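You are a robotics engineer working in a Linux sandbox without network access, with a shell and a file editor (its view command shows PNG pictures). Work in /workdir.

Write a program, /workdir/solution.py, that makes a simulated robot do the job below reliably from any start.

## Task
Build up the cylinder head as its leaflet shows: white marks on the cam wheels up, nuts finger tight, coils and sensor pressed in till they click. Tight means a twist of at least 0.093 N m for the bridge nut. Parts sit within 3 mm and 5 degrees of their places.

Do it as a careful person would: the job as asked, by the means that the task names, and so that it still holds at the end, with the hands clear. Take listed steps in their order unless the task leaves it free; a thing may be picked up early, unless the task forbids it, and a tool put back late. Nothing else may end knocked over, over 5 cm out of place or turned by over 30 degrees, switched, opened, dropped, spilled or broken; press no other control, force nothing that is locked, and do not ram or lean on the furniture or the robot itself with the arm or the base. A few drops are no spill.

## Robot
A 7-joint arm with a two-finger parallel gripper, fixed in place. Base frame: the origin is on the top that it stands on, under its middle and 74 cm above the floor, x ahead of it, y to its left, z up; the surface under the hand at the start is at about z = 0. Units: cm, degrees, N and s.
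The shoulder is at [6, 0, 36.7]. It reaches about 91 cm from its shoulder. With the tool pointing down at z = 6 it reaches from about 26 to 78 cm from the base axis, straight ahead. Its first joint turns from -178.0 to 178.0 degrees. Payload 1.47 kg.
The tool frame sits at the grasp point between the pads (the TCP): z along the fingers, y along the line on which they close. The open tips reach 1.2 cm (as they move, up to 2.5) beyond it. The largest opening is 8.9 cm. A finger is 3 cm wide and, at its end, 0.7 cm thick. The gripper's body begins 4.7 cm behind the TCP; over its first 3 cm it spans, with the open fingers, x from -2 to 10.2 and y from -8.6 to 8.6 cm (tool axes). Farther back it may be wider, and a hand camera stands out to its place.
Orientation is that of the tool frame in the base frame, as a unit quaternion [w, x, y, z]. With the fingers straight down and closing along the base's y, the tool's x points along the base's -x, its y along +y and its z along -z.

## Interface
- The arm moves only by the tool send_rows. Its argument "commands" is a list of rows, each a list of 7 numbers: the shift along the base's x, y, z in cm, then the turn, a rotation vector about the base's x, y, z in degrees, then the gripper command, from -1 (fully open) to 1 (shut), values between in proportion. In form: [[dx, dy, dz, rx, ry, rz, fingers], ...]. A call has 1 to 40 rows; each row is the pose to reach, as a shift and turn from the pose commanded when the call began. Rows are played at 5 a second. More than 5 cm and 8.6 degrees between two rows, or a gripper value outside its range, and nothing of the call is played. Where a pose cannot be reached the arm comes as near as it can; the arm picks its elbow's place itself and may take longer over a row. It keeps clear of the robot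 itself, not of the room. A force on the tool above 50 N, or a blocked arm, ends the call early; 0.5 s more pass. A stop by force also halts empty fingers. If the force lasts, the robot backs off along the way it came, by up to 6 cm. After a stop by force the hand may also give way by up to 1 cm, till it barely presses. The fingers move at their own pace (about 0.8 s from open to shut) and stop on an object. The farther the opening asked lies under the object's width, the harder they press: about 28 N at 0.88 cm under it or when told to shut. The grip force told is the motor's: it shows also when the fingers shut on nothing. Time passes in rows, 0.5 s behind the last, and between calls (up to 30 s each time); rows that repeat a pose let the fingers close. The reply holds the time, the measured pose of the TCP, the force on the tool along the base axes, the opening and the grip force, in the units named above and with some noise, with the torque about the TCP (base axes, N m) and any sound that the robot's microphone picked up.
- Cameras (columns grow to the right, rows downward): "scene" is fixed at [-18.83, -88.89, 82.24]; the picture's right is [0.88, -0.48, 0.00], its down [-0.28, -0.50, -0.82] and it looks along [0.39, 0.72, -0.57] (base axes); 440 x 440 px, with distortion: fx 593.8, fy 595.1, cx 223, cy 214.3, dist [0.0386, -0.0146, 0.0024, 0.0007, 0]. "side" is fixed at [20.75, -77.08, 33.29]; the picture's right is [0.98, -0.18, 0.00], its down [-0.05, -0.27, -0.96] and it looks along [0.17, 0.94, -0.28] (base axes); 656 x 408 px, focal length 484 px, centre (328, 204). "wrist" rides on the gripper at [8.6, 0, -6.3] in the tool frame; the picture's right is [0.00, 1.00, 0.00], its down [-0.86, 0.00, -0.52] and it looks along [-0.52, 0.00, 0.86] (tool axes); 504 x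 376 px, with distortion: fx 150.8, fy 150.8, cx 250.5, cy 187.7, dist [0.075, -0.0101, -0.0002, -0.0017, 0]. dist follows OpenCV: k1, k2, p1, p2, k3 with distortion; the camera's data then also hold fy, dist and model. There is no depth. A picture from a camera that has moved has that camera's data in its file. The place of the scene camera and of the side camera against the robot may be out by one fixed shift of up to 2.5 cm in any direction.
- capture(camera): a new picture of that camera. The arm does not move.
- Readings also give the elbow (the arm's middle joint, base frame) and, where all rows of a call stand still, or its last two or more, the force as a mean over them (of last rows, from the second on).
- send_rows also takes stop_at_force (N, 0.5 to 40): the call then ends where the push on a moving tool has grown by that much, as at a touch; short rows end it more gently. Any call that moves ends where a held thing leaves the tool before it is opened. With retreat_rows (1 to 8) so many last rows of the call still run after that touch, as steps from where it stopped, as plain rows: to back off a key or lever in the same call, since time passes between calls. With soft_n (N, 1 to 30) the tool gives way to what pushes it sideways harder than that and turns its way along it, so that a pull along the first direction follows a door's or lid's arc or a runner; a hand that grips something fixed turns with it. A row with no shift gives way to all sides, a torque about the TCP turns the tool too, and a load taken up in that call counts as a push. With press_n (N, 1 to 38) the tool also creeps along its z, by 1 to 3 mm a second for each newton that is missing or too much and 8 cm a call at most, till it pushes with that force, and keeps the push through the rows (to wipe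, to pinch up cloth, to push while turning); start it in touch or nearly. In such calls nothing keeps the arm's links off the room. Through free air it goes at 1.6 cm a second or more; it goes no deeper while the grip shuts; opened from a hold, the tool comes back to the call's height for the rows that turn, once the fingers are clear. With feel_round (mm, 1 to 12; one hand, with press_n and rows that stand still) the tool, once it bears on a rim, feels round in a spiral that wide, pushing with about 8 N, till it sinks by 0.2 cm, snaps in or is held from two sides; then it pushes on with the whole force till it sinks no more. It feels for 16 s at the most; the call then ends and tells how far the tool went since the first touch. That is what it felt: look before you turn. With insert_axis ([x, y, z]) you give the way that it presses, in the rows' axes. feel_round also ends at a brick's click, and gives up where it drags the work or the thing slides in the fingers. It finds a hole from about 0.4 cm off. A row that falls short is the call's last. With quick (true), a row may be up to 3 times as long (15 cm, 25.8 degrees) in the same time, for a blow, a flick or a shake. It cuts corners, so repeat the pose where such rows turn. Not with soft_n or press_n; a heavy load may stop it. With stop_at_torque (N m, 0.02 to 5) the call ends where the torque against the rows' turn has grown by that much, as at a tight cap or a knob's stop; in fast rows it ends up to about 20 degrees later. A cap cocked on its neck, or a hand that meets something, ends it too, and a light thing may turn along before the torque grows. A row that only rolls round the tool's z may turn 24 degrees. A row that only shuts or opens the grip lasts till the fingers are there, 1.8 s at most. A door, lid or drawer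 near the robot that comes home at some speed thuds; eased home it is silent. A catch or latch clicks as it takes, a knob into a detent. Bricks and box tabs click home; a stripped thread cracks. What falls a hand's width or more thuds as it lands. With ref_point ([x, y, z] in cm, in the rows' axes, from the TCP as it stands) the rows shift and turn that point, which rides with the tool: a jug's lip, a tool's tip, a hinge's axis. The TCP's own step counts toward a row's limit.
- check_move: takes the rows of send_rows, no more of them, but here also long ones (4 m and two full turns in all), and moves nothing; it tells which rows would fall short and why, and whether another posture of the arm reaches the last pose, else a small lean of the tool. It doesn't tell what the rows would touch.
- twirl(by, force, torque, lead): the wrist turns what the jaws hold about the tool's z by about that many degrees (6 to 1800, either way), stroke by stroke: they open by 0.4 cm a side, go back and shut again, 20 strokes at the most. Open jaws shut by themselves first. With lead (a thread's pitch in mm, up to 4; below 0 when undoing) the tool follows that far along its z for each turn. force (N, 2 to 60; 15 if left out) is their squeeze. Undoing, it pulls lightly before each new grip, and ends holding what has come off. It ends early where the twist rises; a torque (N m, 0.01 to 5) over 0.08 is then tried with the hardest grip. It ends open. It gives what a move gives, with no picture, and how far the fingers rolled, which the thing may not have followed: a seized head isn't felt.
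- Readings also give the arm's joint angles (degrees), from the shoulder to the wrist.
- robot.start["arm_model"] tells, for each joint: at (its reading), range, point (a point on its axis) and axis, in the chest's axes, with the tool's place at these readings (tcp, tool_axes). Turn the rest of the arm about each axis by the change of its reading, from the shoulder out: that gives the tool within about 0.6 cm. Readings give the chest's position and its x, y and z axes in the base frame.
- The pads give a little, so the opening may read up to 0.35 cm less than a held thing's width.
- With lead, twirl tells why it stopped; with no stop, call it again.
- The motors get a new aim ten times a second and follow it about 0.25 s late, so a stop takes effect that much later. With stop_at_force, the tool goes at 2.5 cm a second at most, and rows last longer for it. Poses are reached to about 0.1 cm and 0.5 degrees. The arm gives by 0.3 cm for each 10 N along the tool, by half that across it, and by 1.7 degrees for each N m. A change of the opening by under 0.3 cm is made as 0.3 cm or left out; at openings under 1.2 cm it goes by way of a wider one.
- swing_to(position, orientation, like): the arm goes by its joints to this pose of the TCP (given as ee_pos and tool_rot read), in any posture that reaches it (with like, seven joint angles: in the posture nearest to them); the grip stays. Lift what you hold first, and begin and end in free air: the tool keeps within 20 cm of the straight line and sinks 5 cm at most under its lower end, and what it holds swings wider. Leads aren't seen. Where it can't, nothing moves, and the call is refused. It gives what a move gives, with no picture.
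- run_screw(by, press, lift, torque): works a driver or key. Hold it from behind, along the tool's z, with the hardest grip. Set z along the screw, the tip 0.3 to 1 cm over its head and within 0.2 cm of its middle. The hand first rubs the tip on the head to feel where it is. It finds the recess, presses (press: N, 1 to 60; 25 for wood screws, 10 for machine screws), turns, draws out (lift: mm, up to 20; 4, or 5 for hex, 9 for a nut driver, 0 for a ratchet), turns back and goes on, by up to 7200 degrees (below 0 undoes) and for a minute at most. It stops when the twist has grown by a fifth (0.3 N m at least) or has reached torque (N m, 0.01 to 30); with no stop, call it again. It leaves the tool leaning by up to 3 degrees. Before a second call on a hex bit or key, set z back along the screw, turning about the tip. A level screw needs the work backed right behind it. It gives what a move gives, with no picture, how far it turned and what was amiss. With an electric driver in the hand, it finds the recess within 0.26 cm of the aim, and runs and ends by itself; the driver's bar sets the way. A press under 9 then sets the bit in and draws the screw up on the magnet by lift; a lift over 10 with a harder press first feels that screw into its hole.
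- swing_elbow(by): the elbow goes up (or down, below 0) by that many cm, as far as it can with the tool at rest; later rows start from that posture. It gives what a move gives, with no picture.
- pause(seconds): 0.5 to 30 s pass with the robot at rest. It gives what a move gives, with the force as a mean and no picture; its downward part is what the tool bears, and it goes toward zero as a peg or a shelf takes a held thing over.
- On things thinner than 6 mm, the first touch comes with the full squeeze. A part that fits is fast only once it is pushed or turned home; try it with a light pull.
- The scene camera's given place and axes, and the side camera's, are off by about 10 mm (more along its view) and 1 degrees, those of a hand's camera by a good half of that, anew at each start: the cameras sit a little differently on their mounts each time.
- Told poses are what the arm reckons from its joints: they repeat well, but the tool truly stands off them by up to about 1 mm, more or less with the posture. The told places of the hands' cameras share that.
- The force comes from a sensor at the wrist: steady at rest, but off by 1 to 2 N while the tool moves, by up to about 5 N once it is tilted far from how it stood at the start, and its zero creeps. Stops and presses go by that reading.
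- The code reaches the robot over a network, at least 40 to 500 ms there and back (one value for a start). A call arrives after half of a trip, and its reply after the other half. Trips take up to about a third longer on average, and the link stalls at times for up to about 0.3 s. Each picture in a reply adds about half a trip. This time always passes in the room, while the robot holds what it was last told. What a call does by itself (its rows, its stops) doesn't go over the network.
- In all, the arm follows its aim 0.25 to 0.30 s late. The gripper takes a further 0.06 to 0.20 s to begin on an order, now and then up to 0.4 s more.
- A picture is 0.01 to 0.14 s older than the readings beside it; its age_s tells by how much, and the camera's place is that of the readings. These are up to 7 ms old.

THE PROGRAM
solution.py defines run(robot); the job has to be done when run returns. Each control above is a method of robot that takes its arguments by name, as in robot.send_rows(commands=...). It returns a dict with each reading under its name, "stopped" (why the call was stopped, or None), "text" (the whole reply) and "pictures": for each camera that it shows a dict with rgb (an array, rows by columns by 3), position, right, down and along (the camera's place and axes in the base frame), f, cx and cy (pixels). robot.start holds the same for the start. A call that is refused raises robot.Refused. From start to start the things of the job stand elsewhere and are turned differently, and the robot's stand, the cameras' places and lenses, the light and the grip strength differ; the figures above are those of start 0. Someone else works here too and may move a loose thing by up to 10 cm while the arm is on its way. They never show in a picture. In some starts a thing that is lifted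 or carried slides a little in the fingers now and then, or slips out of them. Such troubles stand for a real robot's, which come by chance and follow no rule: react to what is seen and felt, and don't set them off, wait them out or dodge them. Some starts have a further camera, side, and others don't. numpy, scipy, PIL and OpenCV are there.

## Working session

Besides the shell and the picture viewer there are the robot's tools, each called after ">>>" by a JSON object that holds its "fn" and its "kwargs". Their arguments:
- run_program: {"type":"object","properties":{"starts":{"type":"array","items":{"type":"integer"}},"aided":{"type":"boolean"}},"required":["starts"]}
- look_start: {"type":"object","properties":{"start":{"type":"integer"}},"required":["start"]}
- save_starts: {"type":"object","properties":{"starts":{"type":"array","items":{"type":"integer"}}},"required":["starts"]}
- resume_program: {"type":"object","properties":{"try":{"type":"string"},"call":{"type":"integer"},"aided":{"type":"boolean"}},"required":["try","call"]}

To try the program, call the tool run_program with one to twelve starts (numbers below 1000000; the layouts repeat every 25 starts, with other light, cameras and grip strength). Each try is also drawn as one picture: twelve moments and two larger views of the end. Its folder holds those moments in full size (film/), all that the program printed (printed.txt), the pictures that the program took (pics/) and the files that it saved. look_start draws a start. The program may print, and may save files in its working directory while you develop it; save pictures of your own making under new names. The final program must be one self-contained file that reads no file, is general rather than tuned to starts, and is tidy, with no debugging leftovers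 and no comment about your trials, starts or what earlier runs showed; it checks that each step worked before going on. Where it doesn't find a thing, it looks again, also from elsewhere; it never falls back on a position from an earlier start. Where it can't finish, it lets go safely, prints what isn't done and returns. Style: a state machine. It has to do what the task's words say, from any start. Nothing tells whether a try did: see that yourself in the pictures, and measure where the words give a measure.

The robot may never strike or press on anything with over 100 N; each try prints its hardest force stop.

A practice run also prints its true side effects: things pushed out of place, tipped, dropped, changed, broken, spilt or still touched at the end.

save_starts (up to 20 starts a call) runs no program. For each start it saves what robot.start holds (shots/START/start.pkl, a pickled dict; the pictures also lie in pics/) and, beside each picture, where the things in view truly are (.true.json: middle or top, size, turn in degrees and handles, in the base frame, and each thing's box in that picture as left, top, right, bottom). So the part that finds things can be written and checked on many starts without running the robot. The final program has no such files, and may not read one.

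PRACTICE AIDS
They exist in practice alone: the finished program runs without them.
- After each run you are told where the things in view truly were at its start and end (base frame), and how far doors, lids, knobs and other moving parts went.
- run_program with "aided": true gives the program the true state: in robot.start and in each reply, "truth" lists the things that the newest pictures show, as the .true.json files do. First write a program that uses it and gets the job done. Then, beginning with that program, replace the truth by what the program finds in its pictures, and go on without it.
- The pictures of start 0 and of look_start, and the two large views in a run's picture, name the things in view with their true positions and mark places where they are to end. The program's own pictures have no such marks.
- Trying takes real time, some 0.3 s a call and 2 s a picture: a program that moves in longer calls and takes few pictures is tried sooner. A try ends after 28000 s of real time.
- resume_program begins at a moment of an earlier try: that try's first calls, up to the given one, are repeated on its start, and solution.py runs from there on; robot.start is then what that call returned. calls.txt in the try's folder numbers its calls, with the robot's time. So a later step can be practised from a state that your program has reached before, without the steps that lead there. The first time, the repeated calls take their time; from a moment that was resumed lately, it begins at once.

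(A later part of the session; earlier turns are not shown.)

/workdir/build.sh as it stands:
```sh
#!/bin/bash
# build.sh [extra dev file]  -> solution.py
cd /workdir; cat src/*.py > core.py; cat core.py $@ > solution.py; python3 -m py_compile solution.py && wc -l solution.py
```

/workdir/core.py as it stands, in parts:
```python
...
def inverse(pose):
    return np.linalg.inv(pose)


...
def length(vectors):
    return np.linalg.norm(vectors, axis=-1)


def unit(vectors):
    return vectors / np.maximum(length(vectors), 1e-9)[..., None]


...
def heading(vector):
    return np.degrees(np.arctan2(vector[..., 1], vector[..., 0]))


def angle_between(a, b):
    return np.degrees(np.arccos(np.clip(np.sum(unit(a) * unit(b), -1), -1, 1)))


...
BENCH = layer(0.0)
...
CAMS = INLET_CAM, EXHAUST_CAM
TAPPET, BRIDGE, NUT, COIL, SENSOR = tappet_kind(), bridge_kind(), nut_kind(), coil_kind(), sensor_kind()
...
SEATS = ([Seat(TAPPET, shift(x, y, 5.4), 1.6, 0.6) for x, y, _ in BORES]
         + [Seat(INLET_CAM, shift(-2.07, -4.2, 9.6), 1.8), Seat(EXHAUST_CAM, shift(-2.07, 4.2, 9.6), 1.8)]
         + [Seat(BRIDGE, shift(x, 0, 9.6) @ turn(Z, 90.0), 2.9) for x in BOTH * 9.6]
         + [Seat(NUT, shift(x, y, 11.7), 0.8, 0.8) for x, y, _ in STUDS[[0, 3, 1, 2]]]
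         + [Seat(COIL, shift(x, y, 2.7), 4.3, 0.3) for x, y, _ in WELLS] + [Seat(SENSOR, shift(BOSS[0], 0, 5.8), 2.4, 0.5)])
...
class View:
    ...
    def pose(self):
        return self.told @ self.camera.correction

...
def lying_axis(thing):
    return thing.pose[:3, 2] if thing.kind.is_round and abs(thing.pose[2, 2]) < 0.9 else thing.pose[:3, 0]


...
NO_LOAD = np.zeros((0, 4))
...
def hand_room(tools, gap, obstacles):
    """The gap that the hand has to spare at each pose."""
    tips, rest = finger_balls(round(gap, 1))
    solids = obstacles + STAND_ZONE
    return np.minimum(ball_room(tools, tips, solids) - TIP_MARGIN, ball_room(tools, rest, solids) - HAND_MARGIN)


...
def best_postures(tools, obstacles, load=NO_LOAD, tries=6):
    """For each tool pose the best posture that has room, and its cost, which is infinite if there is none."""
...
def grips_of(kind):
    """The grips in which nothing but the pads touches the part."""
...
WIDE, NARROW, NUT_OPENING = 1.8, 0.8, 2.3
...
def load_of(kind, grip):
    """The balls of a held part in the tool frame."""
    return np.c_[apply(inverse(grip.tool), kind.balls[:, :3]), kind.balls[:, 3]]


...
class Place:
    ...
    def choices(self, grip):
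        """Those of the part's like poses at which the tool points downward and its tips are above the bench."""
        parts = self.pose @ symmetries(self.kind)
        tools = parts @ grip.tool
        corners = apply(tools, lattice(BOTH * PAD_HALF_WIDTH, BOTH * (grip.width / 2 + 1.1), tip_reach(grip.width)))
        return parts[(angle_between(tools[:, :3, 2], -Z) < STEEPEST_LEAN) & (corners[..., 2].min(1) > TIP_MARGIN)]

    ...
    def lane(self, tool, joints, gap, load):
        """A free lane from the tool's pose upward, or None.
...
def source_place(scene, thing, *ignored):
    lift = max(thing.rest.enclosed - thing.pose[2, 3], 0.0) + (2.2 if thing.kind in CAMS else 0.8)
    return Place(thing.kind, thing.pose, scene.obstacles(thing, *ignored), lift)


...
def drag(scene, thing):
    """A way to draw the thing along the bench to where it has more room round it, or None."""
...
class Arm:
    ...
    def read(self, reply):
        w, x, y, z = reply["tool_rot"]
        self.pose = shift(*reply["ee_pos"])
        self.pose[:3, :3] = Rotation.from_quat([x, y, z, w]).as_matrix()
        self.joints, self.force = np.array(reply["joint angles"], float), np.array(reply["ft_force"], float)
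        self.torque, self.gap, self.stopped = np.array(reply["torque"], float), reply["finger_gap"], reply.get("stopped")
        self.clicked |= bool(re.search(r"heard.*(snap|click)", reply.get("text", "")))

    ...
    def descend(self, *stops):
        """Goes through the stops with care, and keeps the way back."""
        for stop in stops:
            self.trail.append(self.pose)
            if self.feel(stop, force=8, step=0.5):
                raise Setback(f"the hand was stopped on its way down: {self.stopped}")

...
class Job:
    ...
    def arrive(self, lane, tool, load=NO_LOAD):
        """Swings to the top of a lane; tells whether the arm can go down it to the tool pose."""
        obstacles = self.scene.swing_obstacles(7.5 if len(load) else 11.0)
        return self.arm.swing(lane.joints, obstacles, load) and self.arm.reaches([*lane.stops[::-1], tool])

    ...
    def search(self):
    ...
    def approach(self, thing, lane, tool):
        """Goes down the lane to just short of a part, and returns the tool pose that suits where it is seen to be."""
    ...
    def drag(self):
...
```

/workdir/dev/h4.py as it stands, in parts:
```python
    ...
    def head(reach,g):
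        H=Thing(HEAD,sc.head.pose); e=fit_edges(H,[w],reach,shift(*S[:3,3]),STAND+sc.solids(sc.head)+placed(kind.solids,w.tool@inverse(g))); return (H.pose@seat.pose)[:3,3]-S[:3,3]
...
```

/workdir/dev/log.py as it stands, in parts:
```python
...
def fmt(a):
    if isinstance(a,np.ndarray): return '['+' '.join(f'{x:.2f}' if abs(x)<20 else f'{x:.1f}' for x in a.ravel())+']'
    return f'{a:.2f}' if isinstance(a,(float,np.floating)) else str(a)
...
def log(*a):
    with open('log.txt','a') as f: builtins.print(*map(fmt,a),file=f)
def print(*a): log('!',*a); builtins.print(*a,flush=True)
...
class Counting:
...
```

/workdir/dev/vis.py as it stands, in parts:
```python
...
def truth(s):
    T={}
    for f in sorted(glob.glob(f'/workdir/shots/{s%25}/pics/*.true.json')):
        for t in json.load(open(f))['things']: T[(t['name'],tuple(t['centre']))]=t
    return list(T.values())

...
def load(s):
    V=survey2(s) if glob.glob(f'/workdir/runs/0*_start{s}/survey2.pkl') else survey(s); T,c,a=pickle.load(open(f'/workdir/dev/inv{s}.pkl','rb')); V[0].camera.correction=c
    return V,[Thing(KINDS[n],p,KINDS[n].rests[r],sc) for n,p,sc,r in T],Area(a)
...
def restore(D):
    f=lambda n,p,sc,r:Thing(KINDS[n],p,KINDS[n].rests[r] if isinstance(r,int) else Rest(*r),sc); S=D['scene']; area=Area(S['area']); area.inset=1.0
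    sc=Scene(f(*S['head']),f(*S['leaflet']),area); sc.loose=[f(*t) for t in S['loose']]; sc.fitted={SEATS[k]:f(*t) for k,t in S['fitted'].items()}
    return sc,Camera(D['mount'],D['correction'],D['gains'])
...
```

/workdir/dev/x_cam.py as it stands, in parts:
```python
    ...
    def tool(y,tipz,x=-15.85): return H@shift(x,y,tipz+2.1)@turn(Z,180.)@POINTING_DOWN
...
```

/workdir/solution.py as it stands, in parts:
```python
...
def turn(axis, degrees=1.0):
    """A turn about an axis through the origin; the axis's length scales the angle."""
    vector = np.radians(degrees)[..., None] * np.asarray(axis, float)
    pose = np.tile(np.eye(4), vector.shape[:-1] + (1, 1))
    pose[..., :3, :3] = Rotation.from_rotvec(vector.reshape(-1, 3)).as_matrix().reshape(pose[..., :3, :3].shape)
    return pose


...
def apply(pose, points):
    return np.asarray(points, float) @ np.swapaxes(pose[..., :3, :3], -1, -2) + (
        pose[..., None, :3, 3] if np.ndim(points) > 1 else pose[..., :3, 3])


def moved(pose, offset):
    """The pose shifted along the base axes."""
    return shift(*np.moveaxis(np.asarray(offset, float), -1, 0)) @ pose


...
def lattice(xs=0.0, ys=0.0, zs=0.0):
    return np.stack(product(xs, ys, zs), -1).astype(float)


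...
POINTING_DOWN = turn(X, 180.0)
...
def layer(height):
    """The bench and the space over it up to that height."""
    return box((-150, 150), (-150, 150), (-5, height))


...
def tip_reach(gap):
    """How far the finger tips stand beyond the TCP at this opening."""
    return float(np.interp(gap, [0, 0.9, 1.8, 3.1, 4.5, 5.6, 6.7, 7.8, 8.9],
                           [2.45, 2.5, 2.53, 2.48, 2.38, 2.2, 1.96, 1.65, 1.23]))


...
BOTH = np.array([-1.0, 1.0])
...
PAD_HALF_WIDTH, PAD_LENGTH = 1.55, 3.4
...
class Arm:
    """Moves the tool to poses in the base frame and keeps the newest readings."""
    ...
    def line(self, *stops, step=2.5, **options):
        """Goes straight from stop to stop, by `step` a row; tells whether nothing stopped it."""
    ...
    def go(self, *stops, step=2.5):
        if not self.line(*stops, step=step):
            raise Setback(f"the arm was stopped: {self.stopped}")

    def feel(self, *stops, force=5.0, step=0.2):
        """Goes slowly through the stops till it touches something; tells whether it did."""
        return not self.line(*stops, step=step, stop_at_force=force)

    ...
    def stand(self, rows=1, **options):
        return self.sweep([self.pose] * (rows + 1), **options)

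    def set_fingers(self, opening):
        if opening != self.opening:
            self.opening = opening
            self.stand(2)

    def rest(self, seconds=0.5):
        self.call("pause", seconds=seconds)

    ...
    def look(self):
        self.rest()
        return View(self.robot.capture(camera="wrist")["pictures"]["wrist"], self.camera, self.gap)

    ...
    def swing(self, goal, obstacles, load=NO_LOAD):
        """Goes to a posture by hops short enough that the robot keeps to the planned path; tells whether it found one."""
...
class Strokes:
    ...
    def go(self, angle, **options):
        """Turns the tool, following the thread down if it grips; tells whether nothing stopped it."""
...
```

```bash
cd /workdir; for d in runs/0[23]*; do grep -H -A6 'plan drag' $d/log.txt 2>/dev/null | grep -E 'plan drag|touch|dragged|^.*! ' | sed 's/.*runs.//; s/log.txt.//' | grep -v -E '^033_start(77|80)' ; done | cut -c1-150 | tail -40; grep -A18 'plan drag' runs/033_start76/log.txt | grep examined;  grep -A18 'plan drag' runs/033_start84/log.txt | grep examined; cat dev/p6.py
```

```text
023_start51/  plan drag bridge [7.95 25.7 1.07] [0.00 7.00 0.00] 20
023_start51/  touch [0.05 0.02 -0.50] [-0.10 0.30 0.60]
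023_start51/  dragged [0.09 7.00 -2.44] [-0.10 0.30 0.60] None
023_start51/! drag: the bridge was drawn out, to be gripped
032_start63/  plan drag bridge [16.22 12.09 1.07] [6.47 2.68 0.00] 35
032_start63/  touch [-0.02 -0.06 -0.50] [-2.10 -0.10 0.90]
032_start63/  dragged [6.50 2.64 -1.30] [-1.80 -0.20 1.30] None
032_start63/! drag: the bridge was drawn out, to be gripped
032_start63/  plan drag bridge [17.75 12.73 1.08] [4.95 4.95 0.00] 20
032_start63/  touch [-0.01 -0.02 -0.55] [-0.90 -0.20 0.50]
032_start63/  dragged [4.98 4.96 -1.94] [-0.90 0.10 0.20] None
032_start63/! drag: the bridge was drawn out, to be gripped
032_start66/  plan drag inlet camshaft [31.3 51.7 2.30] [-6.47 2.68 0.00] 0
032_start66/  touch [-0.01 -0.02 -0.15] [-0.40 -0.10 0.30]
032_start66/  dragged [-6.22 2.71 -4.01] [2.50 -2.80 7.00] None
032_start66/! drag: the inlet camshaft was drawn out, to be gripped
032_start67/  plan drag bridge [15.75 25.3 1.07] [0.00 7.00 0.00] 20
032_start67/  touch [0.05 -0.01 -0.47] [0.90 0.70 -0.70]
032_start67/  dragged [0.04 6.96 -1.28] [0.40 1.00 -0.50] None
032_start67/! drag: the bridge was drawn out, to be gripped
033_start76/  plan drag bridge [7.99 25.6 1.07] [0.00 7.00 0.00] 20
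033_start76/  touch [-0.03 -0.02 -0.48] [0.60 0.40 -0.20]
033_start76/  dragged [-0.06 6.93 -2.58] [0.70 -2.90 6.90] None
033_start76/! drag: the bridge was drawn out, to be gripped
033_start84/  plan drag sensor [18.56 12.74 1.30] [4.95 -4.95 0.00] 35
033_start84/  touch [0.08 -0.04 -0.49] [-0.70 -0.80 1.80]
033_start84/  dragged [4.96 -4.98 -2.48] [-1.00 -0.60 0.90] None
033_start84/! drag: the sensor was drawn out, to be gripped
033_start84/  plan drag sensor [18.65 12.80 1.30] [4.95 -4.95 0.00] 35
033_start84/  touch [0.05 -0.07 -0.49] [-0.90 -1.00 1.00]
033_start84/  dragged [4.84 -4.99 -2.51] [-1.10 -1.20 0.90] None
033_start84/! drag: the sensor was drawn out, to be gripped
  examined bridge 4 tilt 0.00 score 0.94 [8.05 26.1 1.07] T[-0.05 0.06 0.03]t0
  examined sensor 2 tilt 90.00 score 0.57 [18.65 12.80 1.30] 
  examined sensor 2 tilt 90.00 score 0.59 [18.23 12.41 1.30] 
from p5 import *
import os
lean=lambda T:angle_between(T[:3,2],-Z)
def chain(sc,seat,t):
    out=[]; re=False
    for k in range(7):
        t1=time.process_time(); p=plan_for(sc,seat,re); dt=time.process_time()-t1; dt=f' {dt:.0f}s' if dt>3 else ''
        if p is None: return out+['NONE'+dt]
        t=p.thing
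        if isinstance(p,Touch): out.append(f"DRAG{dt}"); t.pose=moved(t.pose,p.offset); continue
        a,b=p.start.way(p.grip),p.end.way(p.grip)
        out.append((f"{t.kind.name[:3]}>t{angle_between(p.stage.pose[:3,2],Z):.0f}h{p.stage.height}" if p.stage else 'seat')+f" {p.cost:.1f} l{lean(a.tool):.0f}>{lean(b.tool):.0f}{dt}")
        if not p.stage: return out
        t.pose=p.end.pose@inverse(p.stage.pose)@p.stage.rest.pose; t.rest=p.stage.rest; re=True
    return out+['LOOP']
if __name__=='__main__':
  rng=np.random.default_rng(int(sys.argv[1]))
  for s in map(int,sys.argv[2:]):
    V,sc0=scene_of(s)
    for k,ups in ((7,(0,1)),(11,(0,1)),(15,(0,0,0,1)),(9,(5,5,int(rng.integers(11))))):
      if SEATS[k].kind.name[:3] not in os.environ.get('K','tap bri nut exh'): continue
      for u in ups:
        V,sc=scene_of(s); seat=SEATS[k]; kind=seat.kind
        for q in SEATS[:k]:
            if sc.parts(q.kind): t=sc.parts(q.kind)[0]; sc.loose.remove(t); t.pose=sc.head.pose@q.pose; sc.fitted[q]=t
        if not sc.parts(kind): continue
        t=sc.parts(kind)[0]; m=t.middle
        for _ in range(300):
            t.rest=kind.upsets[u]; P=turn(Z,rng.uniform(0,360))@t.rest.pose; t.pose=moved(P,(m+rng.normal(size=3)*8-apply(P,kind.middle))*[1,1,0])
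            if ball_room(t.pose,kind.balls,sc.obstacles(t)+STAND)>0.1 and sc.area.depth(t.middle)>3 and length(t.middle[:2]-[6,0])<70: break
        print(s,kind.name[:3],round(angle_between(t.pose[:3,2],Z)),f'r{length(t.middle[:2]-[6,0]):.0f}',' | '.join(chain(sc,seat,t)),flush=True)
```

```bash
cd /workdir; cat src/60_paths.py; cat dev/p5.py | head -30; sed -n 1,69p src/75_nut.py | head -5
```

```text
# ---------------------------------------------------------------------------------------------------------
# Room for the arm, and paths through it
# ---------------------------------------------------------------------------------------------------------

TIP_MARGIN, HAND_MARGIN, LINK_MARGIN, SWING_MARGIN = 0.12, 0.5, 1.0, 1.5
ROLLS = np.arange(-170.0, 171.0, 4.0)
JOINT_WEIGHTS = np.array([1.0, 1.0, 0.7, 0.8, 0.5, 0.5, 0.25])
STAND_ZONE = [solid.grown(0.5) for solid in STAND]
HAND_BULK = np.array([(0, y, z, 3.6) for y in BOTH * 2.5 for z in (-7, -13)] + [(9.2, 0, -7.4, 2.4), (0, 0, 0, 2.8)])
NO_LOAD = np.zeros((0, 4))


def ball_room(poses, balls, solids):
    return clearance(apply(poses, balls[:, :3]), balls[:, 3], solids) if len(balls) else np.full(poses.shape[:-2], 6.0)


def hand_room(tools, gap, obstacles):
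    """The gap that the hand has to spare at each pose."""
    tips, rest = finger_balls(round(gap, 1))
    solids = obstacles + STAND_ZONE
    return np.minimum(ball_room(tools, tips, solids) - TIP_MARGIN, ball_room(tools, rest, solids) - HAND_MARGIN)


def arm_room(joints, obstacles, load=NO_LOAD):
    """The gap that the arm's links have to spare in each posture, from the room and from the robot itself."""
    centres, radii, carriers = arm_balls(joints)
    carried = np.r_[HAND_BULK, load[::6]]
    hand = apply(tool_pose(joints), carried[:, :3])
    upper, outer, inner, wrist = carriers <= 2, carriers >= 4, carriers <= 4, carriers >= 5
    gaps = [clearance(centres[:, outer], radii[outer], obstacles + STAND), clearance(centres[:, upper], radii[upper], STAND[2:3])]
    for some, some_radii, others in ((hand, carried[:, 3], inner), (centres[:, wrist], radii[wrist], upper)):
        distances = length(some[:, :, None] - centres[:, None, others]) - some_radii[:, None] - radii[others]
        gaps.append(distances.min((1, 2)) - 1.0)
    return np.minimum.reduce(gaps) - LINK_MARGIN


def joint_distance(a, b):
    return length((a - b) * JOINT_WEIGHTS)


def best_postures(tools, obstacles, load=NO_LOAD, tries=6):
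    """For each tool pose the best posture that has room, and its cost, which is infinite if there is none."""
    joints = postures(tools, ROLLS)
    costs = posture_cost(joints)
    rows, picks = np.arange(len(tools))[:, None], np.argsort(costs, 1)[:, :2 * tries:2]
    joints, costs = np.nan_to_num(joints[rows, picks]), costs[rows, picks]
    room = arm_room(joints.reshape(-1, 7), obstacles, load).reshape(costs.shape)
    costs = np.where(room > 0, costs + 0.25 * np.maximum(2 - room, 0), np.inf)
    best = rows[:, 0], np.argmin(costs, 1)
    return joints[best], costs[best]


def along(stops, step):
    """Tool poses on the straight lines through the stops."""
    legs = [blend(a, b, spread(0, 1, step / max(length(b[:3, 3] - a[:3, 3]), step))[1:]) for a, b in zip(stops, stops[1:])]
    return np.concatenate([stops[0][None], *legs])


def follow(joints, tools):
    """The postures in which the arm would follow the tool poses, or None if it cannot."""
    track = []
    for choices in postures(tools, np.clip(joints[6] + 70 * np.linspace(-1, 1, 81) * np.abs(np.linspace(-1, 1, 81)), -172, 172)):
        change, stoop = choices - joints, np.radians(joints[1])
        change[:, 0] += change[:, 2] * np.cos(stoop)
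        change[:, 2] *= 0.2 + abs(np.sin(stoop))
        steps = joint_distance(change, 0.0)
        costs = np.where(steps < 30, posture_cost(choices) + steps / 15, np.inf)
        if np.isinf(costs.min()):
            return None
        joints = choices[np.argmin(costs)]
        track.append(joints)
    return np.array(track)


def turning_room(tool, joints, point, gap, obstacles):
    """By how many degrees, back and on, the arm can turn the tool round the upright line through a point."""
    ends = []
    for side in BOTH:
        angle, track = 0.0, joints[None]
        while abs(angle) < 90 and side * (joints[6] + angle) < 158:
            pose = circled(tool, point, [angle + 10 * side])
            track = follow(track[-1], pose)
            if track is None or hand_room(pose, gap, obstacles) < 0 or arm_room(track, obstacles) < 0:
                break
            angle += 10 * side
        ends.append(angle)
    return ends


def posture_room(joints, gap, load, obstacles):
    """The gap that the hand, its load and the arm have to spare in each posture."""
    tools = tool_pose(joints)
    return np.minimum.reduce([hand_room(tools, gap, obstacles), ball_room(tools, load, obstacles + STAND) - HAND_MARGIN,
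                              arm_room(joints, obstacles, load) + 1.0])


def swing_is_free(start, end, gap, load, obstacles):
    """Whether there is room while the joints go evenly from one posture to the other."""
    joints = start + spread(0, 1, 2.5 / max(joint_distance(start, end), 2.5))[:, None] * (end - start)
    room = posture_room(joints, gap, load, obstacles)
    away = np.minimum(joint_distance(joints, start), joint_distance(joints, end))
    return np.all(room > np.minimum(SWING_MARGIN, min(room[0], room[-1]) - 0.3 + away / 6))


@lru_cache(maxsize=None)
def high_postures():
    """Postures high over the bench, which lead from any side of it to any other."""
    azimuth, radius, height = product(np.arange(-135.0, 136, 22.5), [32.0, 45.0], [20.0, 30.0, 42.0])
    tools = moved(turn(Z, azimuth) @ shift(radius, 0, height) @ POINTING_DOWN, SHOULDER * X)
    joints, costs = best_postures(tools, [])
    return joints[np.isfinite(costs)]


def waypoints(start, goal, gap, load, obstacles):
    """Postures with room to pass through, high ones and ones scattered round the direct way.

    The nearest come first and, with a load, the lowest.
    """
    random, high = np.random.default_rng(0), high_postures().copy()
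    share = joint_distance(high, start) / (joint_distance(high, start) + joint_distance(high, goal))
    high[:, 6] = start[6] + share * (goal[6] - start[6])
    scattered = (start + random.uniform(-0.3, 1.3, (500, 1)).clip(0, 1) * (goal - start)
                 + random.uniform(5, 28, (500, 1)) * random.normal(size=(500, 7)) / JOINT_WEIGHTS.clip(0.5))
    nodes = np.r_[high, scattered[(limit_margin(scattered) > 4) & (scattered[:, 3] > 33)]]
    room = posture_room(nodes, gap, load, obstacles)
    detour = joint_distance(nodes, start) + joint_distance(nodes, goal) + 60 * (np.arange(len(nodes)) >= len(high)) - 5 * room
    detour += 4 * tool_pose(nodes)[:, 2, 3] * bool(len(load))
    return nodes[np.argsort(np.where(room > SWING_MARGIN, detour, np.inf))[:min(np.sum(room > SWING_MARGIN), 220)]]


def swing_path(start, goal, gap, load, obstacles, barred=()):
    """A chain of postures to the goal with room between each two, or None. `barred` are swings that are ruled out.

    Chains are grown from both ends till two of them meet, and the corners of the result are cut.
    """
    def free(a, b):
        return (all(joint_distance(np.array([a, b]), swing).max() > 3 for swing in barred)
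                and swing_is_free(a, b, gap, load, obstacles))

    def grow(chains, node, outward):
        for chain in sorted(chains, key=lambda chain: joint_distance(chain[-1], node))[:2] + chains[:len(chains) > 2]:
            if free(*[chain[-1], node][::outward]):
                chains.append(chain + [node])
                return chains[-1]
        return None

    if free(start, goal):
        return [goal]
    from_start, from_goal = [[start]], [[goal]]
    for node in waypoints(start, goal, gap, load, obstacles):
        there, back = grow(from_start, node, 1), grow(from_goal, node, -1)
        if there and back:
            chain, path = there[1:] + back[-2::-1], [start]
            while chain:
                farthest = next((k for k in range(len(chain) - 1, 0, -1) if free(path[-1], chain[k])), 0)
                path, chain = path + [chain[farthest]], chain[farthest + 1:]
            return path[1:]
    return None
from vis import *
def scene_of(s):
    V,T,area=load(s); area.inset=1
    for t in T:
        if 'shaft' in t.kind.name and 'rack' not in t.kind.name: t.rest=t.kind.rests[2]
    sc=Scene(T[1],T[0],area); sc.loose=T[2:]
    if length(sc.head.pose[:3,3]-head_truth(s)[:3,3])>1: sc.head.pose=head_truth(s)
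    return V,sc
def test(s):
    V,sc=scene_of(s); out=[]; t0=time.process_time(); staged=[]
    lean=lambda T:angle_between(T[:3,2],-Z)
    for seat in SEATS:
        for k in range(5):
            t1=time.process_time(); p=plan_for(sc,seat,staged); dt=time.process_time()-t1; dt=f' {dt:.0f}s' if dt>4 else ''
            if p is None: out.append(f'{seat.kind.name} NONE {[t.middle.round(0) for t in sc.parts(seat.kind)]}{dt}'); break
            t=p.thing; tag=f"{t.kind.name[:3]}({t.middle[0]:.0f},{t.middle[1]:.0f})"
            if isinstance(p,Touch): out.append(f"{tag} DRAG {p.offset[:2].round(0)} l{lean(p.tool):.0f}{dt}"); t.pose=moved(t.pose,p.offset); continue
            a,b=p.start.way(p.grip),p.end.way(p.grip)
            if p.staging or p.cost>LIM or dt: out.append(f"{tag} {'STAGE ' if p.staging else ''}{p.cost:.1f} l{lean(a.tool):.0f}>{lean(b.tool):.0f}{dt}")
            if p.staging: t.pose=b.part; t.rest=t.kind.rests[0]; staged.append(t); continue
            sc.loose.remove(t); t.pose=sc.head.pose@seat.pose; sc.fitted[seat]=t; break
    print(s,f'{time.process_time()-t0:.0f}s',' | '.join(out),flush=True)
if __name__=='__main__':
    LIM=float(sys.argv[1])
    for s in map(int,sys.argv[2:]): test(s)


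# ---------------------------------------------------------------------------------------------------------
# Screwing a nut on
# ---------------------------------------------------------------------------------------------------------
```

```bash
cd /workdir/dev; export OMP_NUM_THREADS=1; cat > q4.py <<'E'
from vis import *
import re as _re
def drag_states():
    for d in ('033_start77','033_start76','032_start63','032_start67','033_start84','032_start66'):
        L=open(f'../runs/{d}/log.txt').read().split('\n')
        i=[k for k,l in enumerate(L) if 'plan drag' in l][0]; n=_re.search(r'#(\d+)',L[i-1]).group(1)
        D=pickle.load(open(f'../runs/{d}/state{n}.pkl','rb')); sc,cam=restore(D)
        seat=next(s for s in SEATS if s not in sc.fitted); m=np.array(_re.search(r'\[(.*?)\]',L[i]).group(1).split(),float)
        yield d,n,sc,seat,min(sc.parts(seat.kind),key=lambda t:length(t.middle-m))
if __name__=='__main__':
  for d,n,sc,seat,t in drag_states():
    for label,ign in (('now',()),('no cams',[x for x in sc.fitted.values() if x.kind in CAMS or x.kind in (BRIDGE,COIL,NUT)])):
        P=source_place(sc,t,*ign); rows=[]; cnt=dict(ch=0,hand=0,post=0,empty=0,loaded=0); best=-9
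        for g in grips_of(t.kind):
            parts=P.choices(g)
            if not len(parts): continue
            cnt['ch']+=1; tools=parts@g.tool
            r=np.minimum(hand_room(tools,g.width+NARROW,P.obstacles+[BENCH]),hand_room(tools,g.width,P.obstacles)); best=max(best,r.max())
            if r.max()<=0: continue
            cnt['hand']+=1; tools=tools[r>0]; j,c=best_postures(tools,P.obstacles+[BENCH],load_of(t.kind,g))
            if not np.isfinite(c).any(): continue
            cnt['post']+=1; k=np.argmin(c)
            if not P.lane(tools[k],j[k],g.width+NARROW,NO_LOAD): continue
            cnt['empty']+=1
            if P.lane(tools[k],j[k],g.width,load_of(t.kind,g)): cnt['loaded']+=1
        print(d,n,t.kind.name,t.middle,round(heading(lying_axis(t))),label,cnt,'best hand %.2f'%best,'head',sc.head.pose[:2,3],round(heading(sc.head.pose[:3,0])))
E
python3 q4.py
```

```text
033_start77 775 bridge [17.85 11.9   1.07] 34 now {'ch': 86, 'hand': 0, 'post': 0, 'empty': 0, 'loaded': 0} best hand -2.18 head [34.03  5.67] -45
033_start77 775 bridge [17.85 11.9   1.07] 34 no cams {'ch': 86, 'hand': 0, 'post': 0, 'empty': 0, 'loaded': 0} best hand -1.05 head [34.03  5.67] -45
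033_start76 654 bridge [ 7.99 25.58  1.07] 176 now {'ch': 86, 'hand': 2, 'post': 2, 'empty': 2, 'loaded': 0} best hand 0.18 head [31.8  5.7] -91
033_start76 654 bridge [ 7.99 25.58  1.07] 176 no cams {'ch': 86, 'hand': 6, 'post': 6, 'empty': 6, 'loaded': 2} best hand 0.22 head [31.8  5.7] -91
032_start63 1007 bridge [16.22 12.09  1.07] -64 now {'ch': 86, 'hand': 0, 'post': 0, 'empty': 0, 'loaded': 0} best hand -1.52 head [28.01 -9.99] -90
032_start63 1007 bridge [16.22 12.09  1.07] -64 no cams {'ch': 86, 'hand': 0, 'post': 0, 'empty': 0, 'loaded': 0} best hand -1.42 head [28.01 -9.99] -90
032_start67 905 bridge [15.75 25.31  1.07] -4 now {'ch': 86, 'hand': 0, 'post': 0, 'empty': 0, 'loaded': 0} best hand -0.72 head [28.03 10.05] -90
032_start67 905 bridge [15.75 25.31  1.07] -4 no cams {'ch': 86, 'hand': 0, 'post': 0, 'empty': 0, 'loaded': 0} best hand -0.14 head [28.03 10.05] -90
033_start84 2418 sensor [18.56 12.74  1.3 ] -43 now {'ch': 120, 'hand': 0, 'post': 0, 'empty': 0, 'loaded': 0} best hand -0.28 head [27.99 25.02] -90
033_start84 2418 sensor [18.56 12.74  1.3 ] -43 no cams {'ch': 120, 'hand': 0, 'post': 0, 'empty': 0, 'loaded': 0} best hand -0.27 head [27.99 25.02] -90
032_start66 601 inlet camshaft [31.28 51.72  2.3 ] -85 now {'ch': 38, 'hand': 0, 'post': 0, 'empty': 0, 'loaded': 0} best hand -0.03 head [30.94 17.4 ] 176
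032_start66 601 inlet camshaft [31.28 51.72  2.3 ] -85 no cams {'ch': 38, 'hand': 0, 'post': 0, 'empty': 0, 'loaded': 0} best hand -0.03 head [30.94 17.4 ] 176
```

```bash
cd /workdir/dev; cat x_drop.py | head -50; cat ylib.py | head -40; python3 - <<'E'
from vis import *
for t in truth(3): 
    if 'bridge' in t['name'] or 'sensor' in t['name'] or 'coil' in t['name'] or 'head' in t['name']: print(t['name'],t['centre'],t['yaw'],t.get('tilt'))
E
```

```text
def run(robot):
    robot=Counting(robot); job=Job(robot); arm=job.arm
    rng=np.random.default_rng(int(os.getcwd().split('start')[-1]))
    try: job.survey()
    except Setback: job.setbacks=1; job.survey()
    sc=job.scene; k=0
    for kind in (TAPPET,NUT,BRIDGE,TAPPET,NUT,INLET_CAM if rng.random()<.5 else EXHAUST_CAM,BRIDGE,TAPPET,NUT):
        try:
            parts=sorted(sc.parts(kind),key=lambda t:abs(length(t.middle-SHOULDER*X)-42))
            if not parts: continue
            thing=parts[0]; plan=job.plan=staged_transfer(sc,thing,source_place(sc,thing),[g for g in grips_of(kind) if g.fits],None)
            if plan is None: continue
            job.setbacks=1; job.pick(); way=plan.end.way(plan.grip)
            if not job.arrive(way.loaded,way.tool,load_of(kind,job.grip)): log('noarrive')
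            big=kind.size>5
            T=moved(arm.pose,-rng.uniform(0,6 if not big else 4)*Z)@turn(Y,rng.uniform(-1,1)*(15 if big else 60))@turn(X,rng.uniform(-1,1)*(20 if big else 10))
            if not arm.reaches([T]): T=arm.pose
            top=arm.pose; arm.go(T); at=apply(arm.pose@inverse(job.grip.tool),kind.middle); tilt=angle_between(arm.pose[:3,2],-Z)
            arm.set_fingers(FULL_GAP); job.grip=None; arm.rest(3.0); arm.go(moved(top,6*Z)); v=arm.look()
            name={TAPPET:'bucket tappet',NUT:'bridge nut',BRIDGE:'bearing bridge'}.get(kind,kind.name)
            def new(): return [t for t in robot.truth if t['name']==name and all(length(o.middle-t['centre'])>1.2 for o in sc.parts(kind)+sc.lost)]
            far=[v]; T=new()
            area=Area([at],14)
            if not T or kind.size<3:
                for j in range(2):
                    far+=job.look_over(area,far,2); T=new() or T
                    if T: break
            if not T: log('drop',kind.name,at,'not seen'); continue
            t=T[0]; log('drop',kind.name,at,tilt,'->',t['centre'],t['tilt'],t['yaw'],length((t['centre']-at)[:2]))
            c=np.array(t['centre']); yaw=t['yaw']+90*(kind is BRIDGE)
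            pose=turn(Z,float(yaw)); pose=moved(pose,c-apply(pose,kind.middle)); thing=Thing(kind,pose,kind.rests[0])
            focus=c if kind not in (INLET_CAM,EXHAUST_CAM) else apply(pose,[-11.5,0,0])
            az=yaw+np.array([0,90,180,270.])+(rng.uniform(0,90) if kind.size<3 else 0)
            views=job.look_closely(thing,focus,[Z,*apply(turn(Z,az),unit(np.array([1,0,1.])))])
            pickle.dump(snapshot(job,views=[pack(v) for v in views],far=[pack(v) for v in far],truth=(new() or [t])[0],kind=kind.name),open(f'drop{k}.pkl','wb')); k+=1
            log('   views',[round(length(v.eye-focus)) for v in views],robot.t)
            sc.lost.append(thing)
        except Setback as e:
            log('setback',e)
            with suppress(Setback):
                arm.set_fingers(FULL_GAP); job.grip=None; arm.retreat()

import pickle, time
def quat(pose):
    x,y,z,w=Rotation.from_matrix(pose[:3,:3]).as_quat(); return [float(v) for v in (w,x,y,z)]
def pose_of(r):
    w,x,y,z=r['tool_rot']; p=shift(*r['ee_pos']); p[:3,:3]=Rotation.from_quat([x,y,z,w]).as_matrix(); return p
class A:
    def __init__(s,robot):
        s.r=robot; s.take(robot.start); s.aim=s.pose; s.g=-1.0; s.v=True
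    def take(s,r):
        s.last=r; s.pose=pose_of(r); s.q=np.array(r['joint angles'],float)
    def show(s,tag,text=False):
        l=s.last; f=lambda v,n=2:' '.join(f'{x:.{n}f}' for x in v)
        if s.v: print(f"{tag} t{l['time_s']} p {f(l['ee_pos'])} | err {f(s.pose[:3,3]-s.aim[:3,3])} / {f(turn_between(s.aim,s.pose),1)} F {f(l['ft_force'],1)} T {f(l['torque'],3)} gap {l['finger_gap']} {l['grip_force']} {l['stopped'] or ''}")
        if text: print('   >>',' | '.join(x for x in l['text'].split('\n') if not x.startswith(('time_s','ee_pos','tool_rot','ft_force','torque:','finger_gap','grip_force','joint angles','elbow','chest','joints allow'))))
    def go(s,T=None,gap=None,step=4.,astep=8.,hold=0,tag='go',text=False,**kw):
        T=s.aim if T is None else T
        if gap is not None: s.g=float(np.clip(1-gap/4.46,-1,1))
        d=T[:3,3]-s.aim[:3,3]; w=turn_between(s.aim,T)
        n=int(max(1,np.ceil(length(d)/step),np.ceil(length(w)/astep)))
        rows=[[*map(float,d*(i+1)/n),*map(float,w*(i+1)/n),s.g] for i in range(n)]
        rows+=[rows[-1]]*hold
        s.take(s.r.send_rows(commands=rows,**kw)); s.aim=T
        s.show(tag,text or bool(s.last['stopped']))
        if s.last['stopped'] or 'press_n' in kw or 'soft_n' in kw: s.aim=s.pose
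        return s.last
    def swing(s,T,tag='swing'):
        Q=postures(T[None],np.arange(-170,171,5.))[0]; c=posture_cost(Q)+np.abs(Q-s.q).max(-1)/400
        q=Q[np.nanargmin(c)]
        s.take(s.r.swing_to(position=[float(v) for v in T[:3,3]],orientation=quat(T),like=[float(v) for v in q])); s.aim=T
        s.show(tag)
    def pause(s,t=0.5,tag='pause'):
        s.take(s.r.pause(seconds=t)); s.show(tag)
    def call(s,name,**kw):
        s.take(getattr(s.r,name)(**kw)); s.show(name,True); s.aim=s.pose
    def snap(s,name,cam='wrist'):
        r=s.r.capture(camera=cam); r=dict(r); r['pose']=s.pose; r['gap']=s.last['finger_gap']
        pickle.dump(r,open(f'{name}.pkl','wb')); return r
def down(x,y,z,yaw=0): return shift(x,y,z)@turn(Z,float(yaw))@POINTING_DOWN
def up(T,dz): return shift(0,0,dz)@T
cylinder head [25.6, 18.9, 6.3] -88.0 0
bearing bridge [1.2, 44.3, 1.1] -78.0 0
bearing bridge [20.8, 38.1, 1.1] 91.0 0
bridge nut [44.3, 17.0, 0.7] -79.0 0
bridge nut [40.5, -3.7, 0.7] 176.0 0
bridge nut [36.2, -11.4, 0.7] -20.0 0
```

```bash
cd /workdir; cp solution.py /tmp/sol_ctx10.py; cat > dev/x_drag.py <<'E'
def run(robot):
    robot=Counting(robot); arm=Arm(robot)
    def where(near):
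        arm.look(); T=[t for t in robot.truth if t['name']=='bearing bridge']; t=min(T,key=lambda t:length(np.array(t['centre'])-near)); return np.array(t['centre']),t['yaw']
    c=np.array([20.8,38.1,1.1]); arm.set_fingers(0.0)
    top=moved(turn(Z,90.0)@POINTING_DOWN,c+22*Z); j,_=best_postures(top[None],[]); arm.swing(j[0],[layer(16.)])
    arm.go(moved(top,-8*Z)); c,yaw=where(c); sign=1
    for lean,spin,force,wait,step in ((0,0,6,6,.3),(0,0,15,6,.3),(0,90,6,6,.3),(30,0,6,6,.3),(30,0,15,6,.15),(30,0,3,6,.15),(30,0,6,0,.3),(0,0,25,8,.15)):
        R=turn(Z,90.0+spin)@turn(Y,-float(lean))@POINTING_DOWN
        corners=apply(R,lattice(BOTH*PAD_HALF_WIDTH,BOTH*0.7,tip_reach(0.0))); low=corners[corners[:,2]<corners[:,2].min()+.01].mean(0)
        T=moved(R,c*[1,1,0]+2.55*Z-low); arm.go(moved(T,8*Z)); arm.go(moved(T,1*Z)); arm.rest(); f0=arm.force
        arm.feel(moved(T,-1*Z),force=3,step=.1); log('touch',(arm.pose-T)[:3,3],arm.force-f0)
        if wait: arm.stand(wait,press_n=force,insert_axis=[0,0,-1]); log('  pressed',(arm.pose-T)[:3,3],arm.force-f0)
        arm.line(moved(arm.pose,3*sign*Y),step=step,press_n=force,insert_axis=[0,0,-1]); log('  dragged',(arm.pose-T)[:3,3],arm.force-f0,arm.stopped)
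        arm.go(moved(arm.pose,1*Z),step=.3); arm.go(moved(arm.pose,7*Z)); c2,yaw2=where(c)
        log('  => lean',lean,'spin',spin,'F',force,'wait',wait,'step',step,'moved',c2-c,yaw2-yaw); c,yaw=c2,yaw2; sign=1 if c[1]<39.5 else -1
E
./build.sh dev/log.py dev/x_drag.py
```

```text
2833 solution.py
```

>>> {"fn": "run_program", "kwargs": {"starts": [3,28], "aided": true}}

```text
start 3: the program ran to its end; ended at 173 s after 85 calls; force stops 0; side effects: none; picture: runs/034_start3/film.png
truly, at the start (base frame, cm): cylinder head middle [25.6, 18.9, 6.3], turned -88.0 degrees; bucket tappet middle [56.9, -12.8, 1.3], turned 141.0 degrees; bucket tappet middle [23.7, -34.4, 1.3], turned -10.0 degrees; bucket tappet middle [32.6, -17.1, 1.3], turned 71.0 degrees; bucket tappet middle [31.9, -9.8, 1.3], turned 103.0 degrees; bucket tappet middle [50.0, -13.2, 1.3], turned -116.0 degrees; bucket tappet middle [45.1, -36.9, 1.3], turned -9.0 degrees; bucket tappet middle [8.5, -23.8, 1.3], turned -5.0 degrees; bucket tappet middle [39.5, 0.7, 1.3], turned 127.0 degrees; inlet camshaft middle [33.6, 48.0, 4.0], turned -90.0 degrees; exhaust camshaft middle [42.8, 48.0, 4.0], turned -90.0 degrees; bearing bridge middle [1.2, 44.3, 1.1], turned -78.0 degrees; bearing bridge middle [20.8, 38.1, 1.1], turned 91.0 degrees; bridge nut middle [44.3, 17.0, 0.7], turned -79.0 degrees; bridge nut middle [40.5, -3.7, 0.7], turned 176.0 degrees; bridge nut middle [36.2, -11.4, 0.7], turned -20.0 degrees
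truly, at the end (base frame, cm): cylinder head middle [25.7, 17.2, 6.3], turned -86.0 degrees; bucket tappet middle [56.9, -12.8, 1.3], turned 141.0 degrees; bucket tappet middle [23.7, -34.4, 1.3], turned -10.0 degrees; bucket tappet middle [32.6, -17.1, 1.3], turned 71.0 degrees; bucket tappet middle [31.9, -9.8, 1.3], turned 103.0 degrees; bucket tappet middle [50.0, -13.2, 1.3], turned -116.0 degrees; bucket tappet middle [45.1, -36.9, 1.3], turned -9.0 degrees; bucket tappet middle [8.5, -23.8, 1.3], turned -5.0 degrees; bucket tappet middle [39.5, 0.7, 1.3], turned 127.0 degrees; inlet camshaft middle [33.6, 48.0, 4.0], turned -90.0 degrees; exhaust camshaft middle [42.8, 48.0, 4.0], turned -90.0 degrees; bearing bridge middle [1.2, 44.3, 1.1], turned -78.0 degrees; bearing bridge middle [21.3, 41.3, 1.1], turned 76.0 degrees; bridge nut middle [44.3, 17.0, 0.7], turned -79.0 degrees; bridge nut middle [40.5, -3.7, 0.7], turned 176.0 degrees; bridge nut middle [36.2, -11.4, 0.7], turned -20.0 degrees

start 28: the program ran to its end; ended at 157 s after 84 calls; force stops 0; side effects: none; picture: runs/034_start28/film.png
truly, at the start (base frame, cm): cylinder head middle [25.6, 18.9, 6.3], turned -88.0 degrees; bucket tappet middle [56.9, -12.8, 1.3], turned 141.0 degrees; bucket tappet middle [23.7, -34.4, 1.3], turned -10.0 degrees; bucket tappet middle [32.6, -17.1, 1.3], turned 71.0 degrees; bucket tappet middle [31.9, -9.8, 1.3], turned 103.0 degrees; bucket tappet middle [50.0, -13.2, 1.3], turned -116.0 degrees; bucket tappet middle [45.1, -36.9, 1.3], turned -9.0 degrees; bucket tappet middle [8.5, -23.8, 1.3], turned -5.0 degrees; bucket tappet middle [39.5, 0.7, 1.3], turned 127.0 degrees; inlet camshaft middle [33.6, 48.0, 4.0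], turned -90.0 degrees; exhaust camshaft middle [42.8, 48.0, 4.0], turned -90.0 degrees; bearing bridge middle [1.2, 44.3, 1.1], turned -78.0 degrees; bearing bridge middle [20.8, 38.1, 1.1], turned 91.0 degrees; bridge nut middle [44.3, 17.0, 0.7], turned -79.0 degrees; bridge nut middle [40.5, -3.7, 0.7], turned 176.0 degrees; bridge nut middle [36.2, -11.4, 0.7], turned -20.0 degrees
truly, at the end (base frame, cm): cylinder head middle [25.7, 17.1, 6.3], turned -86.0 degrees; bucket tappet middle [56.9, -12.8, 1.3], turned 141.0 degrees; bucket tappet middle [23.7, -34.4, 1.3], turned -10.0 degrees; bucket tappet middle [32.6, -17.1, 1.3], turned 71.0 degrees; bucket tappet middle [31.9, -9.8, 1.3], turned 103.0 degrees; bucket tappet middle [50.0, -13.2, 1.3], turned -116.0 degrees; bucket tappet middle [45.1, -36.9, 1.3], turned -9.0 degrees; bucket tappet middle [8.5, -23.8, 1.3], turned -5.0 degrees; bucket tappet middle [39.5, 0.7, 1.3], turned 127.0 degrees; inlet camshaft middle [33.6, 48.0, 4.0], turned -90.0 degrees; exhaust camshaft middle [42.8, 48.0, 4.0], turned -90.0 degrees; bearing bridge middle [1.2, 44.3, 1.1], turned -78.0 degrees; bearing bridge middle [21.0, 41.3, 1.1], turned 99.0 degrees; bridge nut middle [44.3, 17.0, 0.7], turned -79.0 degrees; bridge nut middle [40.5, -3.7, 0.7], turned 176.0 degrees; bridge nut middle [36.2, -11.4, 0.7], turned -20.0 degrees
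```

```bash
cd /workdir; cat runs/034_start*/log.txt | cut -c1-160
```

```text
touch [0.03 0.00 -0.44] [-0.10 0.20 0.10]
  pressed [0.03 0.02 -0.46] [-0.90 -1.80 5.90]
  dragged [0.04 2.94 -0.46] [0.80 -2.20 5.70] None
  => lean 0 spin 0 F 6 wait 6 step 0.30 moved [0.10 2.70 0.00] 2.00
touch [-0.06 0.07 -0.47] [0.10 -0.40 -0.20]
  pressed [-0.04 0.15 -0.46] [-1.90 -4.00 13.70]
  dragged [0.15 -2.24 -0.44] [0.30 3.30 15.50] None
  => lean 0 spin 0 F 15 wait 6 step 0.30 moved [-0.10 -2.90 0.00] 4.00
touch [0.06 0.06 -0.44] [0.00 0.00 -0.20]
  pressed [0.06 0.08 -0.46] [-0.90 -2.10 5.30]
  dragged [0.14 2.95 -0.46] [-0.20 -3.30 7.00] None
  => lean 0 spin 90 F 6 wait 6 step 0.30 moved [0.10 2.80 0.00] 1.00
touch [0.01 0.00 -0.50] [-0.10 0.10 0.40]
  pressed [0.01 0.01 -0.50] [-0.40 -1.50 5.50]
  dragged [-0.12 -2.03 -0.37] [-1.60 15.80 8.30] None
  => lean 30 spin 0 F 6 wait 6 step 0.30 moved [0.00 -0.80 0.00] -1.00
touch [-0.02 0.06 -0.50] [-0.10 -0.10 0.70]
  pressed [-0.02 0.09 -0.51] [-0.90 -4.40 15.70]
  dragged [-0.05 -1.70 -0.49] [-0.20 18.70 16.90] None
  => lean 30 spin 0 F 15 wait 6 step 0.15 moved [0.10 -1.60 0.00] -2.00
touch [-0.03 0.00 -0.50] [-0.40 -0.70 1.90]
  pressed [-0.03 0.02 -0.50] [0.00 -0.60 3.30]
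  dragged [0.02 2.98 -0.48] [-0.20 -1.30 3.70] None
  => lean 30 spin 0 F 3 wait 6 step 0.15 moved [0.10 2.90 0.00] 3.00
touch [0.01 -0.03 -0.47] [0.00 0.10 -0.10]
  dragged [0.01 -2.76 -0.48] [0.20 2.80 5.50] None
  => lean 30 spin 0 F 6 wait 0 step 0.30 moved [0.00 -2.90 0.00] -2.00
touch [0.06 0.11 -0.45] [-0.40 -0.40 0.70]
  pressed [0.06 0.14 -0.46] [-2.90 -8.70 25.5]
  dragged [0.27 3.52 -0.45] [0.30 -2.30 21.5] None
  => lean 0 spin 0 F 25 wait 8 step 0.15 moved [-0.10 3.00 0.00] 3.00
touch [0.04 -0.01 -0.43] [0.00 0.20 0.20]
  pressed [0.04 0.01 -0.44] [-0.80 -1.80 6.00]
  dragged [0.06 3.09 -0.42] [0.20 -1.80 5.20] None
  => lean 0 spin 0 F 6 wait 6 step 0.30 moved [0.10 2.80 0.00] 0.00
touch [-0.02 0.01 -0.43] [-0.20 0.00 -0.10]
  pressed [0.03 0.17 -0.43] [-1.90 -3.80 13.80]
  dragged [0.19 -2.18 -0.43] [-0.40 5.50 14.80] None
  => lean 0 spin 0 F 15 wait 6 step 0.30 moved [0.10 -2.90 0.00] -4.00
touch [0.01 -0.01 -0.46] [0.10 -0.10 0.30]
  pressed [0.00 -0.01 -0.46] [-0.60 -2.10 5.80]
  dragged [0.07 2.94 -0.47] [0.40 -3.10 7.00] None
  => lean 0 spin 90 F 6 wait 6 step 0.30 moved [0.10 2.80 0.00] -1.00
touch [0.03 -0.05 -0.57] [-0.30 -0.30 0.70]
  pressed [0.03 -0.04 -0.58] [-0.50 -1.60 5.30]
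  dragged [-0.12 -2.01 -0.50] [-1.00 18.10 7.20] None
  => lean 30 spin 0 F 6 wait 6 step 0.30 moved [0.00 -0.90 0.00] -3.00
touch [0.04 -0.01 -0.53] [-0.10 -0.20 0.20]
  pressed [0.00 0.04 -0.55] [-0.70 -4.30 15.30]
  dragged [-0.06 -1.84 -0.55] [-1.70 17.10 13.70] None
  => lean 30 spin 0 F 15 wait 6 step 0.15 moved [0.10 -1.60 0.00] 0.00
touch [0.03 -0.01 -0.56] [0.00 -0.20 0.50]
  pressed [0.03 0.00 -0.57] [0.00 -0.60 3.00]
  dragged [0.02 3.01 -0.53] [0.10 -1.80 3.40] None
  => lean 30 spin 0 F 3 wait 6 step 0.15 moved [0.00 2.90 0.00] 0.00
touch [0.02 0.01 -0.56] [-0.10 0.20 0.50]
  dragged [-0.01 -2.74 -0.55] [0.20 2.10 5.80] None
  => lean 30 spin 0 F 6 wait 0 step 0.30 moved [-0.10 -2.90 0.00] -2.00
touch [0.01 0.06 -0.43] [-0.10 -0.30 0.70]
  pressed [0.05 0.23 -0.45] [-3.50 -7.80 25.3]
  dragged [0.26 3.38 -0.45] [0.90 -4.60 22.4] None
  => lean 0 spin 0 F 25 wait 8 step 0.15 moved [0.20 3.00 0.00] -5.00
```

```bash
cd /workdir/dev; export OMP_NUM_THREADS=1; cat > q5.py <<'E'
from q4 import *
for d,n,sc,seat,t in drag_states():
    p=drag(sc,t); T=inverse(t.pose)@p.tool; C=apply(T,lattice(BOTH*1.55,BOTH*.7,tip_reach(0)))
    print(d,t.kind.name,'lean %.0f'%angle_between(p.tool[:3,2],-Z),'tool x,y rise %.2f %.2f'%(p.tool[2,0],p.tool[2,1]),'point',C[np.argsort(apply(t.pose,C)[:,2])[:2]].mean(0),'offset',p.offset@t.pose[:3,:3])
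E
python3 q5.py
```

```text
033_start77 bridge lean 50 tool x,y rise 0.00 0.77 point [ 6.63 -0.    2.55] offset [5.84 3.86 0.  ]
033_start76 bridge lean 20 tool x,y rise -0.34 0.00 point [-0.65 -0.    2.55] offset [ 0.45 -6.99  0.  ]
032_start63 bridge lean 35 tool x,y rise -0.57 0.00 point [1.96 0.   2.55] offset [0.43 6.99 0.  ]
032_start67 bridge lean 20 tool x,y rise -0.34 0.00 point [-0.65 -0.    2.55] offset [-0.53  6.98  0.  ]
033_start84 sensor lean 35 tool x,y rise 0.57 0.00 point [-1.7  -0.01  3.35] offset [ 0.   -0.22  7.  ]
032_start66 inlet camshaft lean 0 tool x,y rise 0.00 0.00 point [ 1.2  -0.58  1.92] offset [-3.19 -6.19 -0.73]
```

```bash
cd /workdir; cat > dev/x_drag.py <<'E'
def run(robot):
    s=int(os.getcwd().split('start')[-1]); f={76:'033_start76/state654',77:'033_start77/state775',63:'032_start63/state1007',67:'032_start67/state905'}[s]
    robot=Counting(robot); job=Job(robot); arm=job.arm; D=pickle.load(open(f'/workdir/runs/{f}.pkl','rb')); job.scene,arm.camera=restore(D); sc=job.scene
    thing=min(sc.parts(BRIDGE),key=lambda t:length(t.middle-6*X)); touch=drag(sc,thing)
    def where():
        arm.look(); T=[t for t in robot.truth if t['name']=='bearing bridge']
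        if not T: return ''
        t=min(T,key=lambda t:length(np.array(t['centre'])-thing.middle)); return fmt(np.array(t['centre']))+f" {t['yaw']} t{t['tilt']}"
    arm.go(moved(arm.pose,max(35-arm.pose[2,3],0)*Z)); arm.set_fingers(0.0); job.arrive(touch.lane,touch.tool); job.setbacks=1
    tool=job.approach(thing,touch.lane,touch.tool); arm.descend(tool); log('before',where(),arm.force)
    arm.feel(moved(tool,-1.0*Z),force=3,step=0.1); log('touch',(arm.pose-tool)[:3,3],arm.force,where())
    arm.stand(6,press_n=4,insert_axis=[0,0,-1]); log('pressed',(arm.pose-tool)[:3,3],arm.force,where())
    for k in range(7):
        arm.line(moved(arm.pose,0.6*unit(touch.offset)),step=0.3,press_n=4,insert_axis=[0,0,-1]); log('drag',(arm.pose-tool)[:3,3],arm.force,arm.stopped,where())
    arm.go(moved(arm.pose,1*Z))
E
./build.sh dev/log.py dev/x_drag.py
```

```text
2832 solution.py
```

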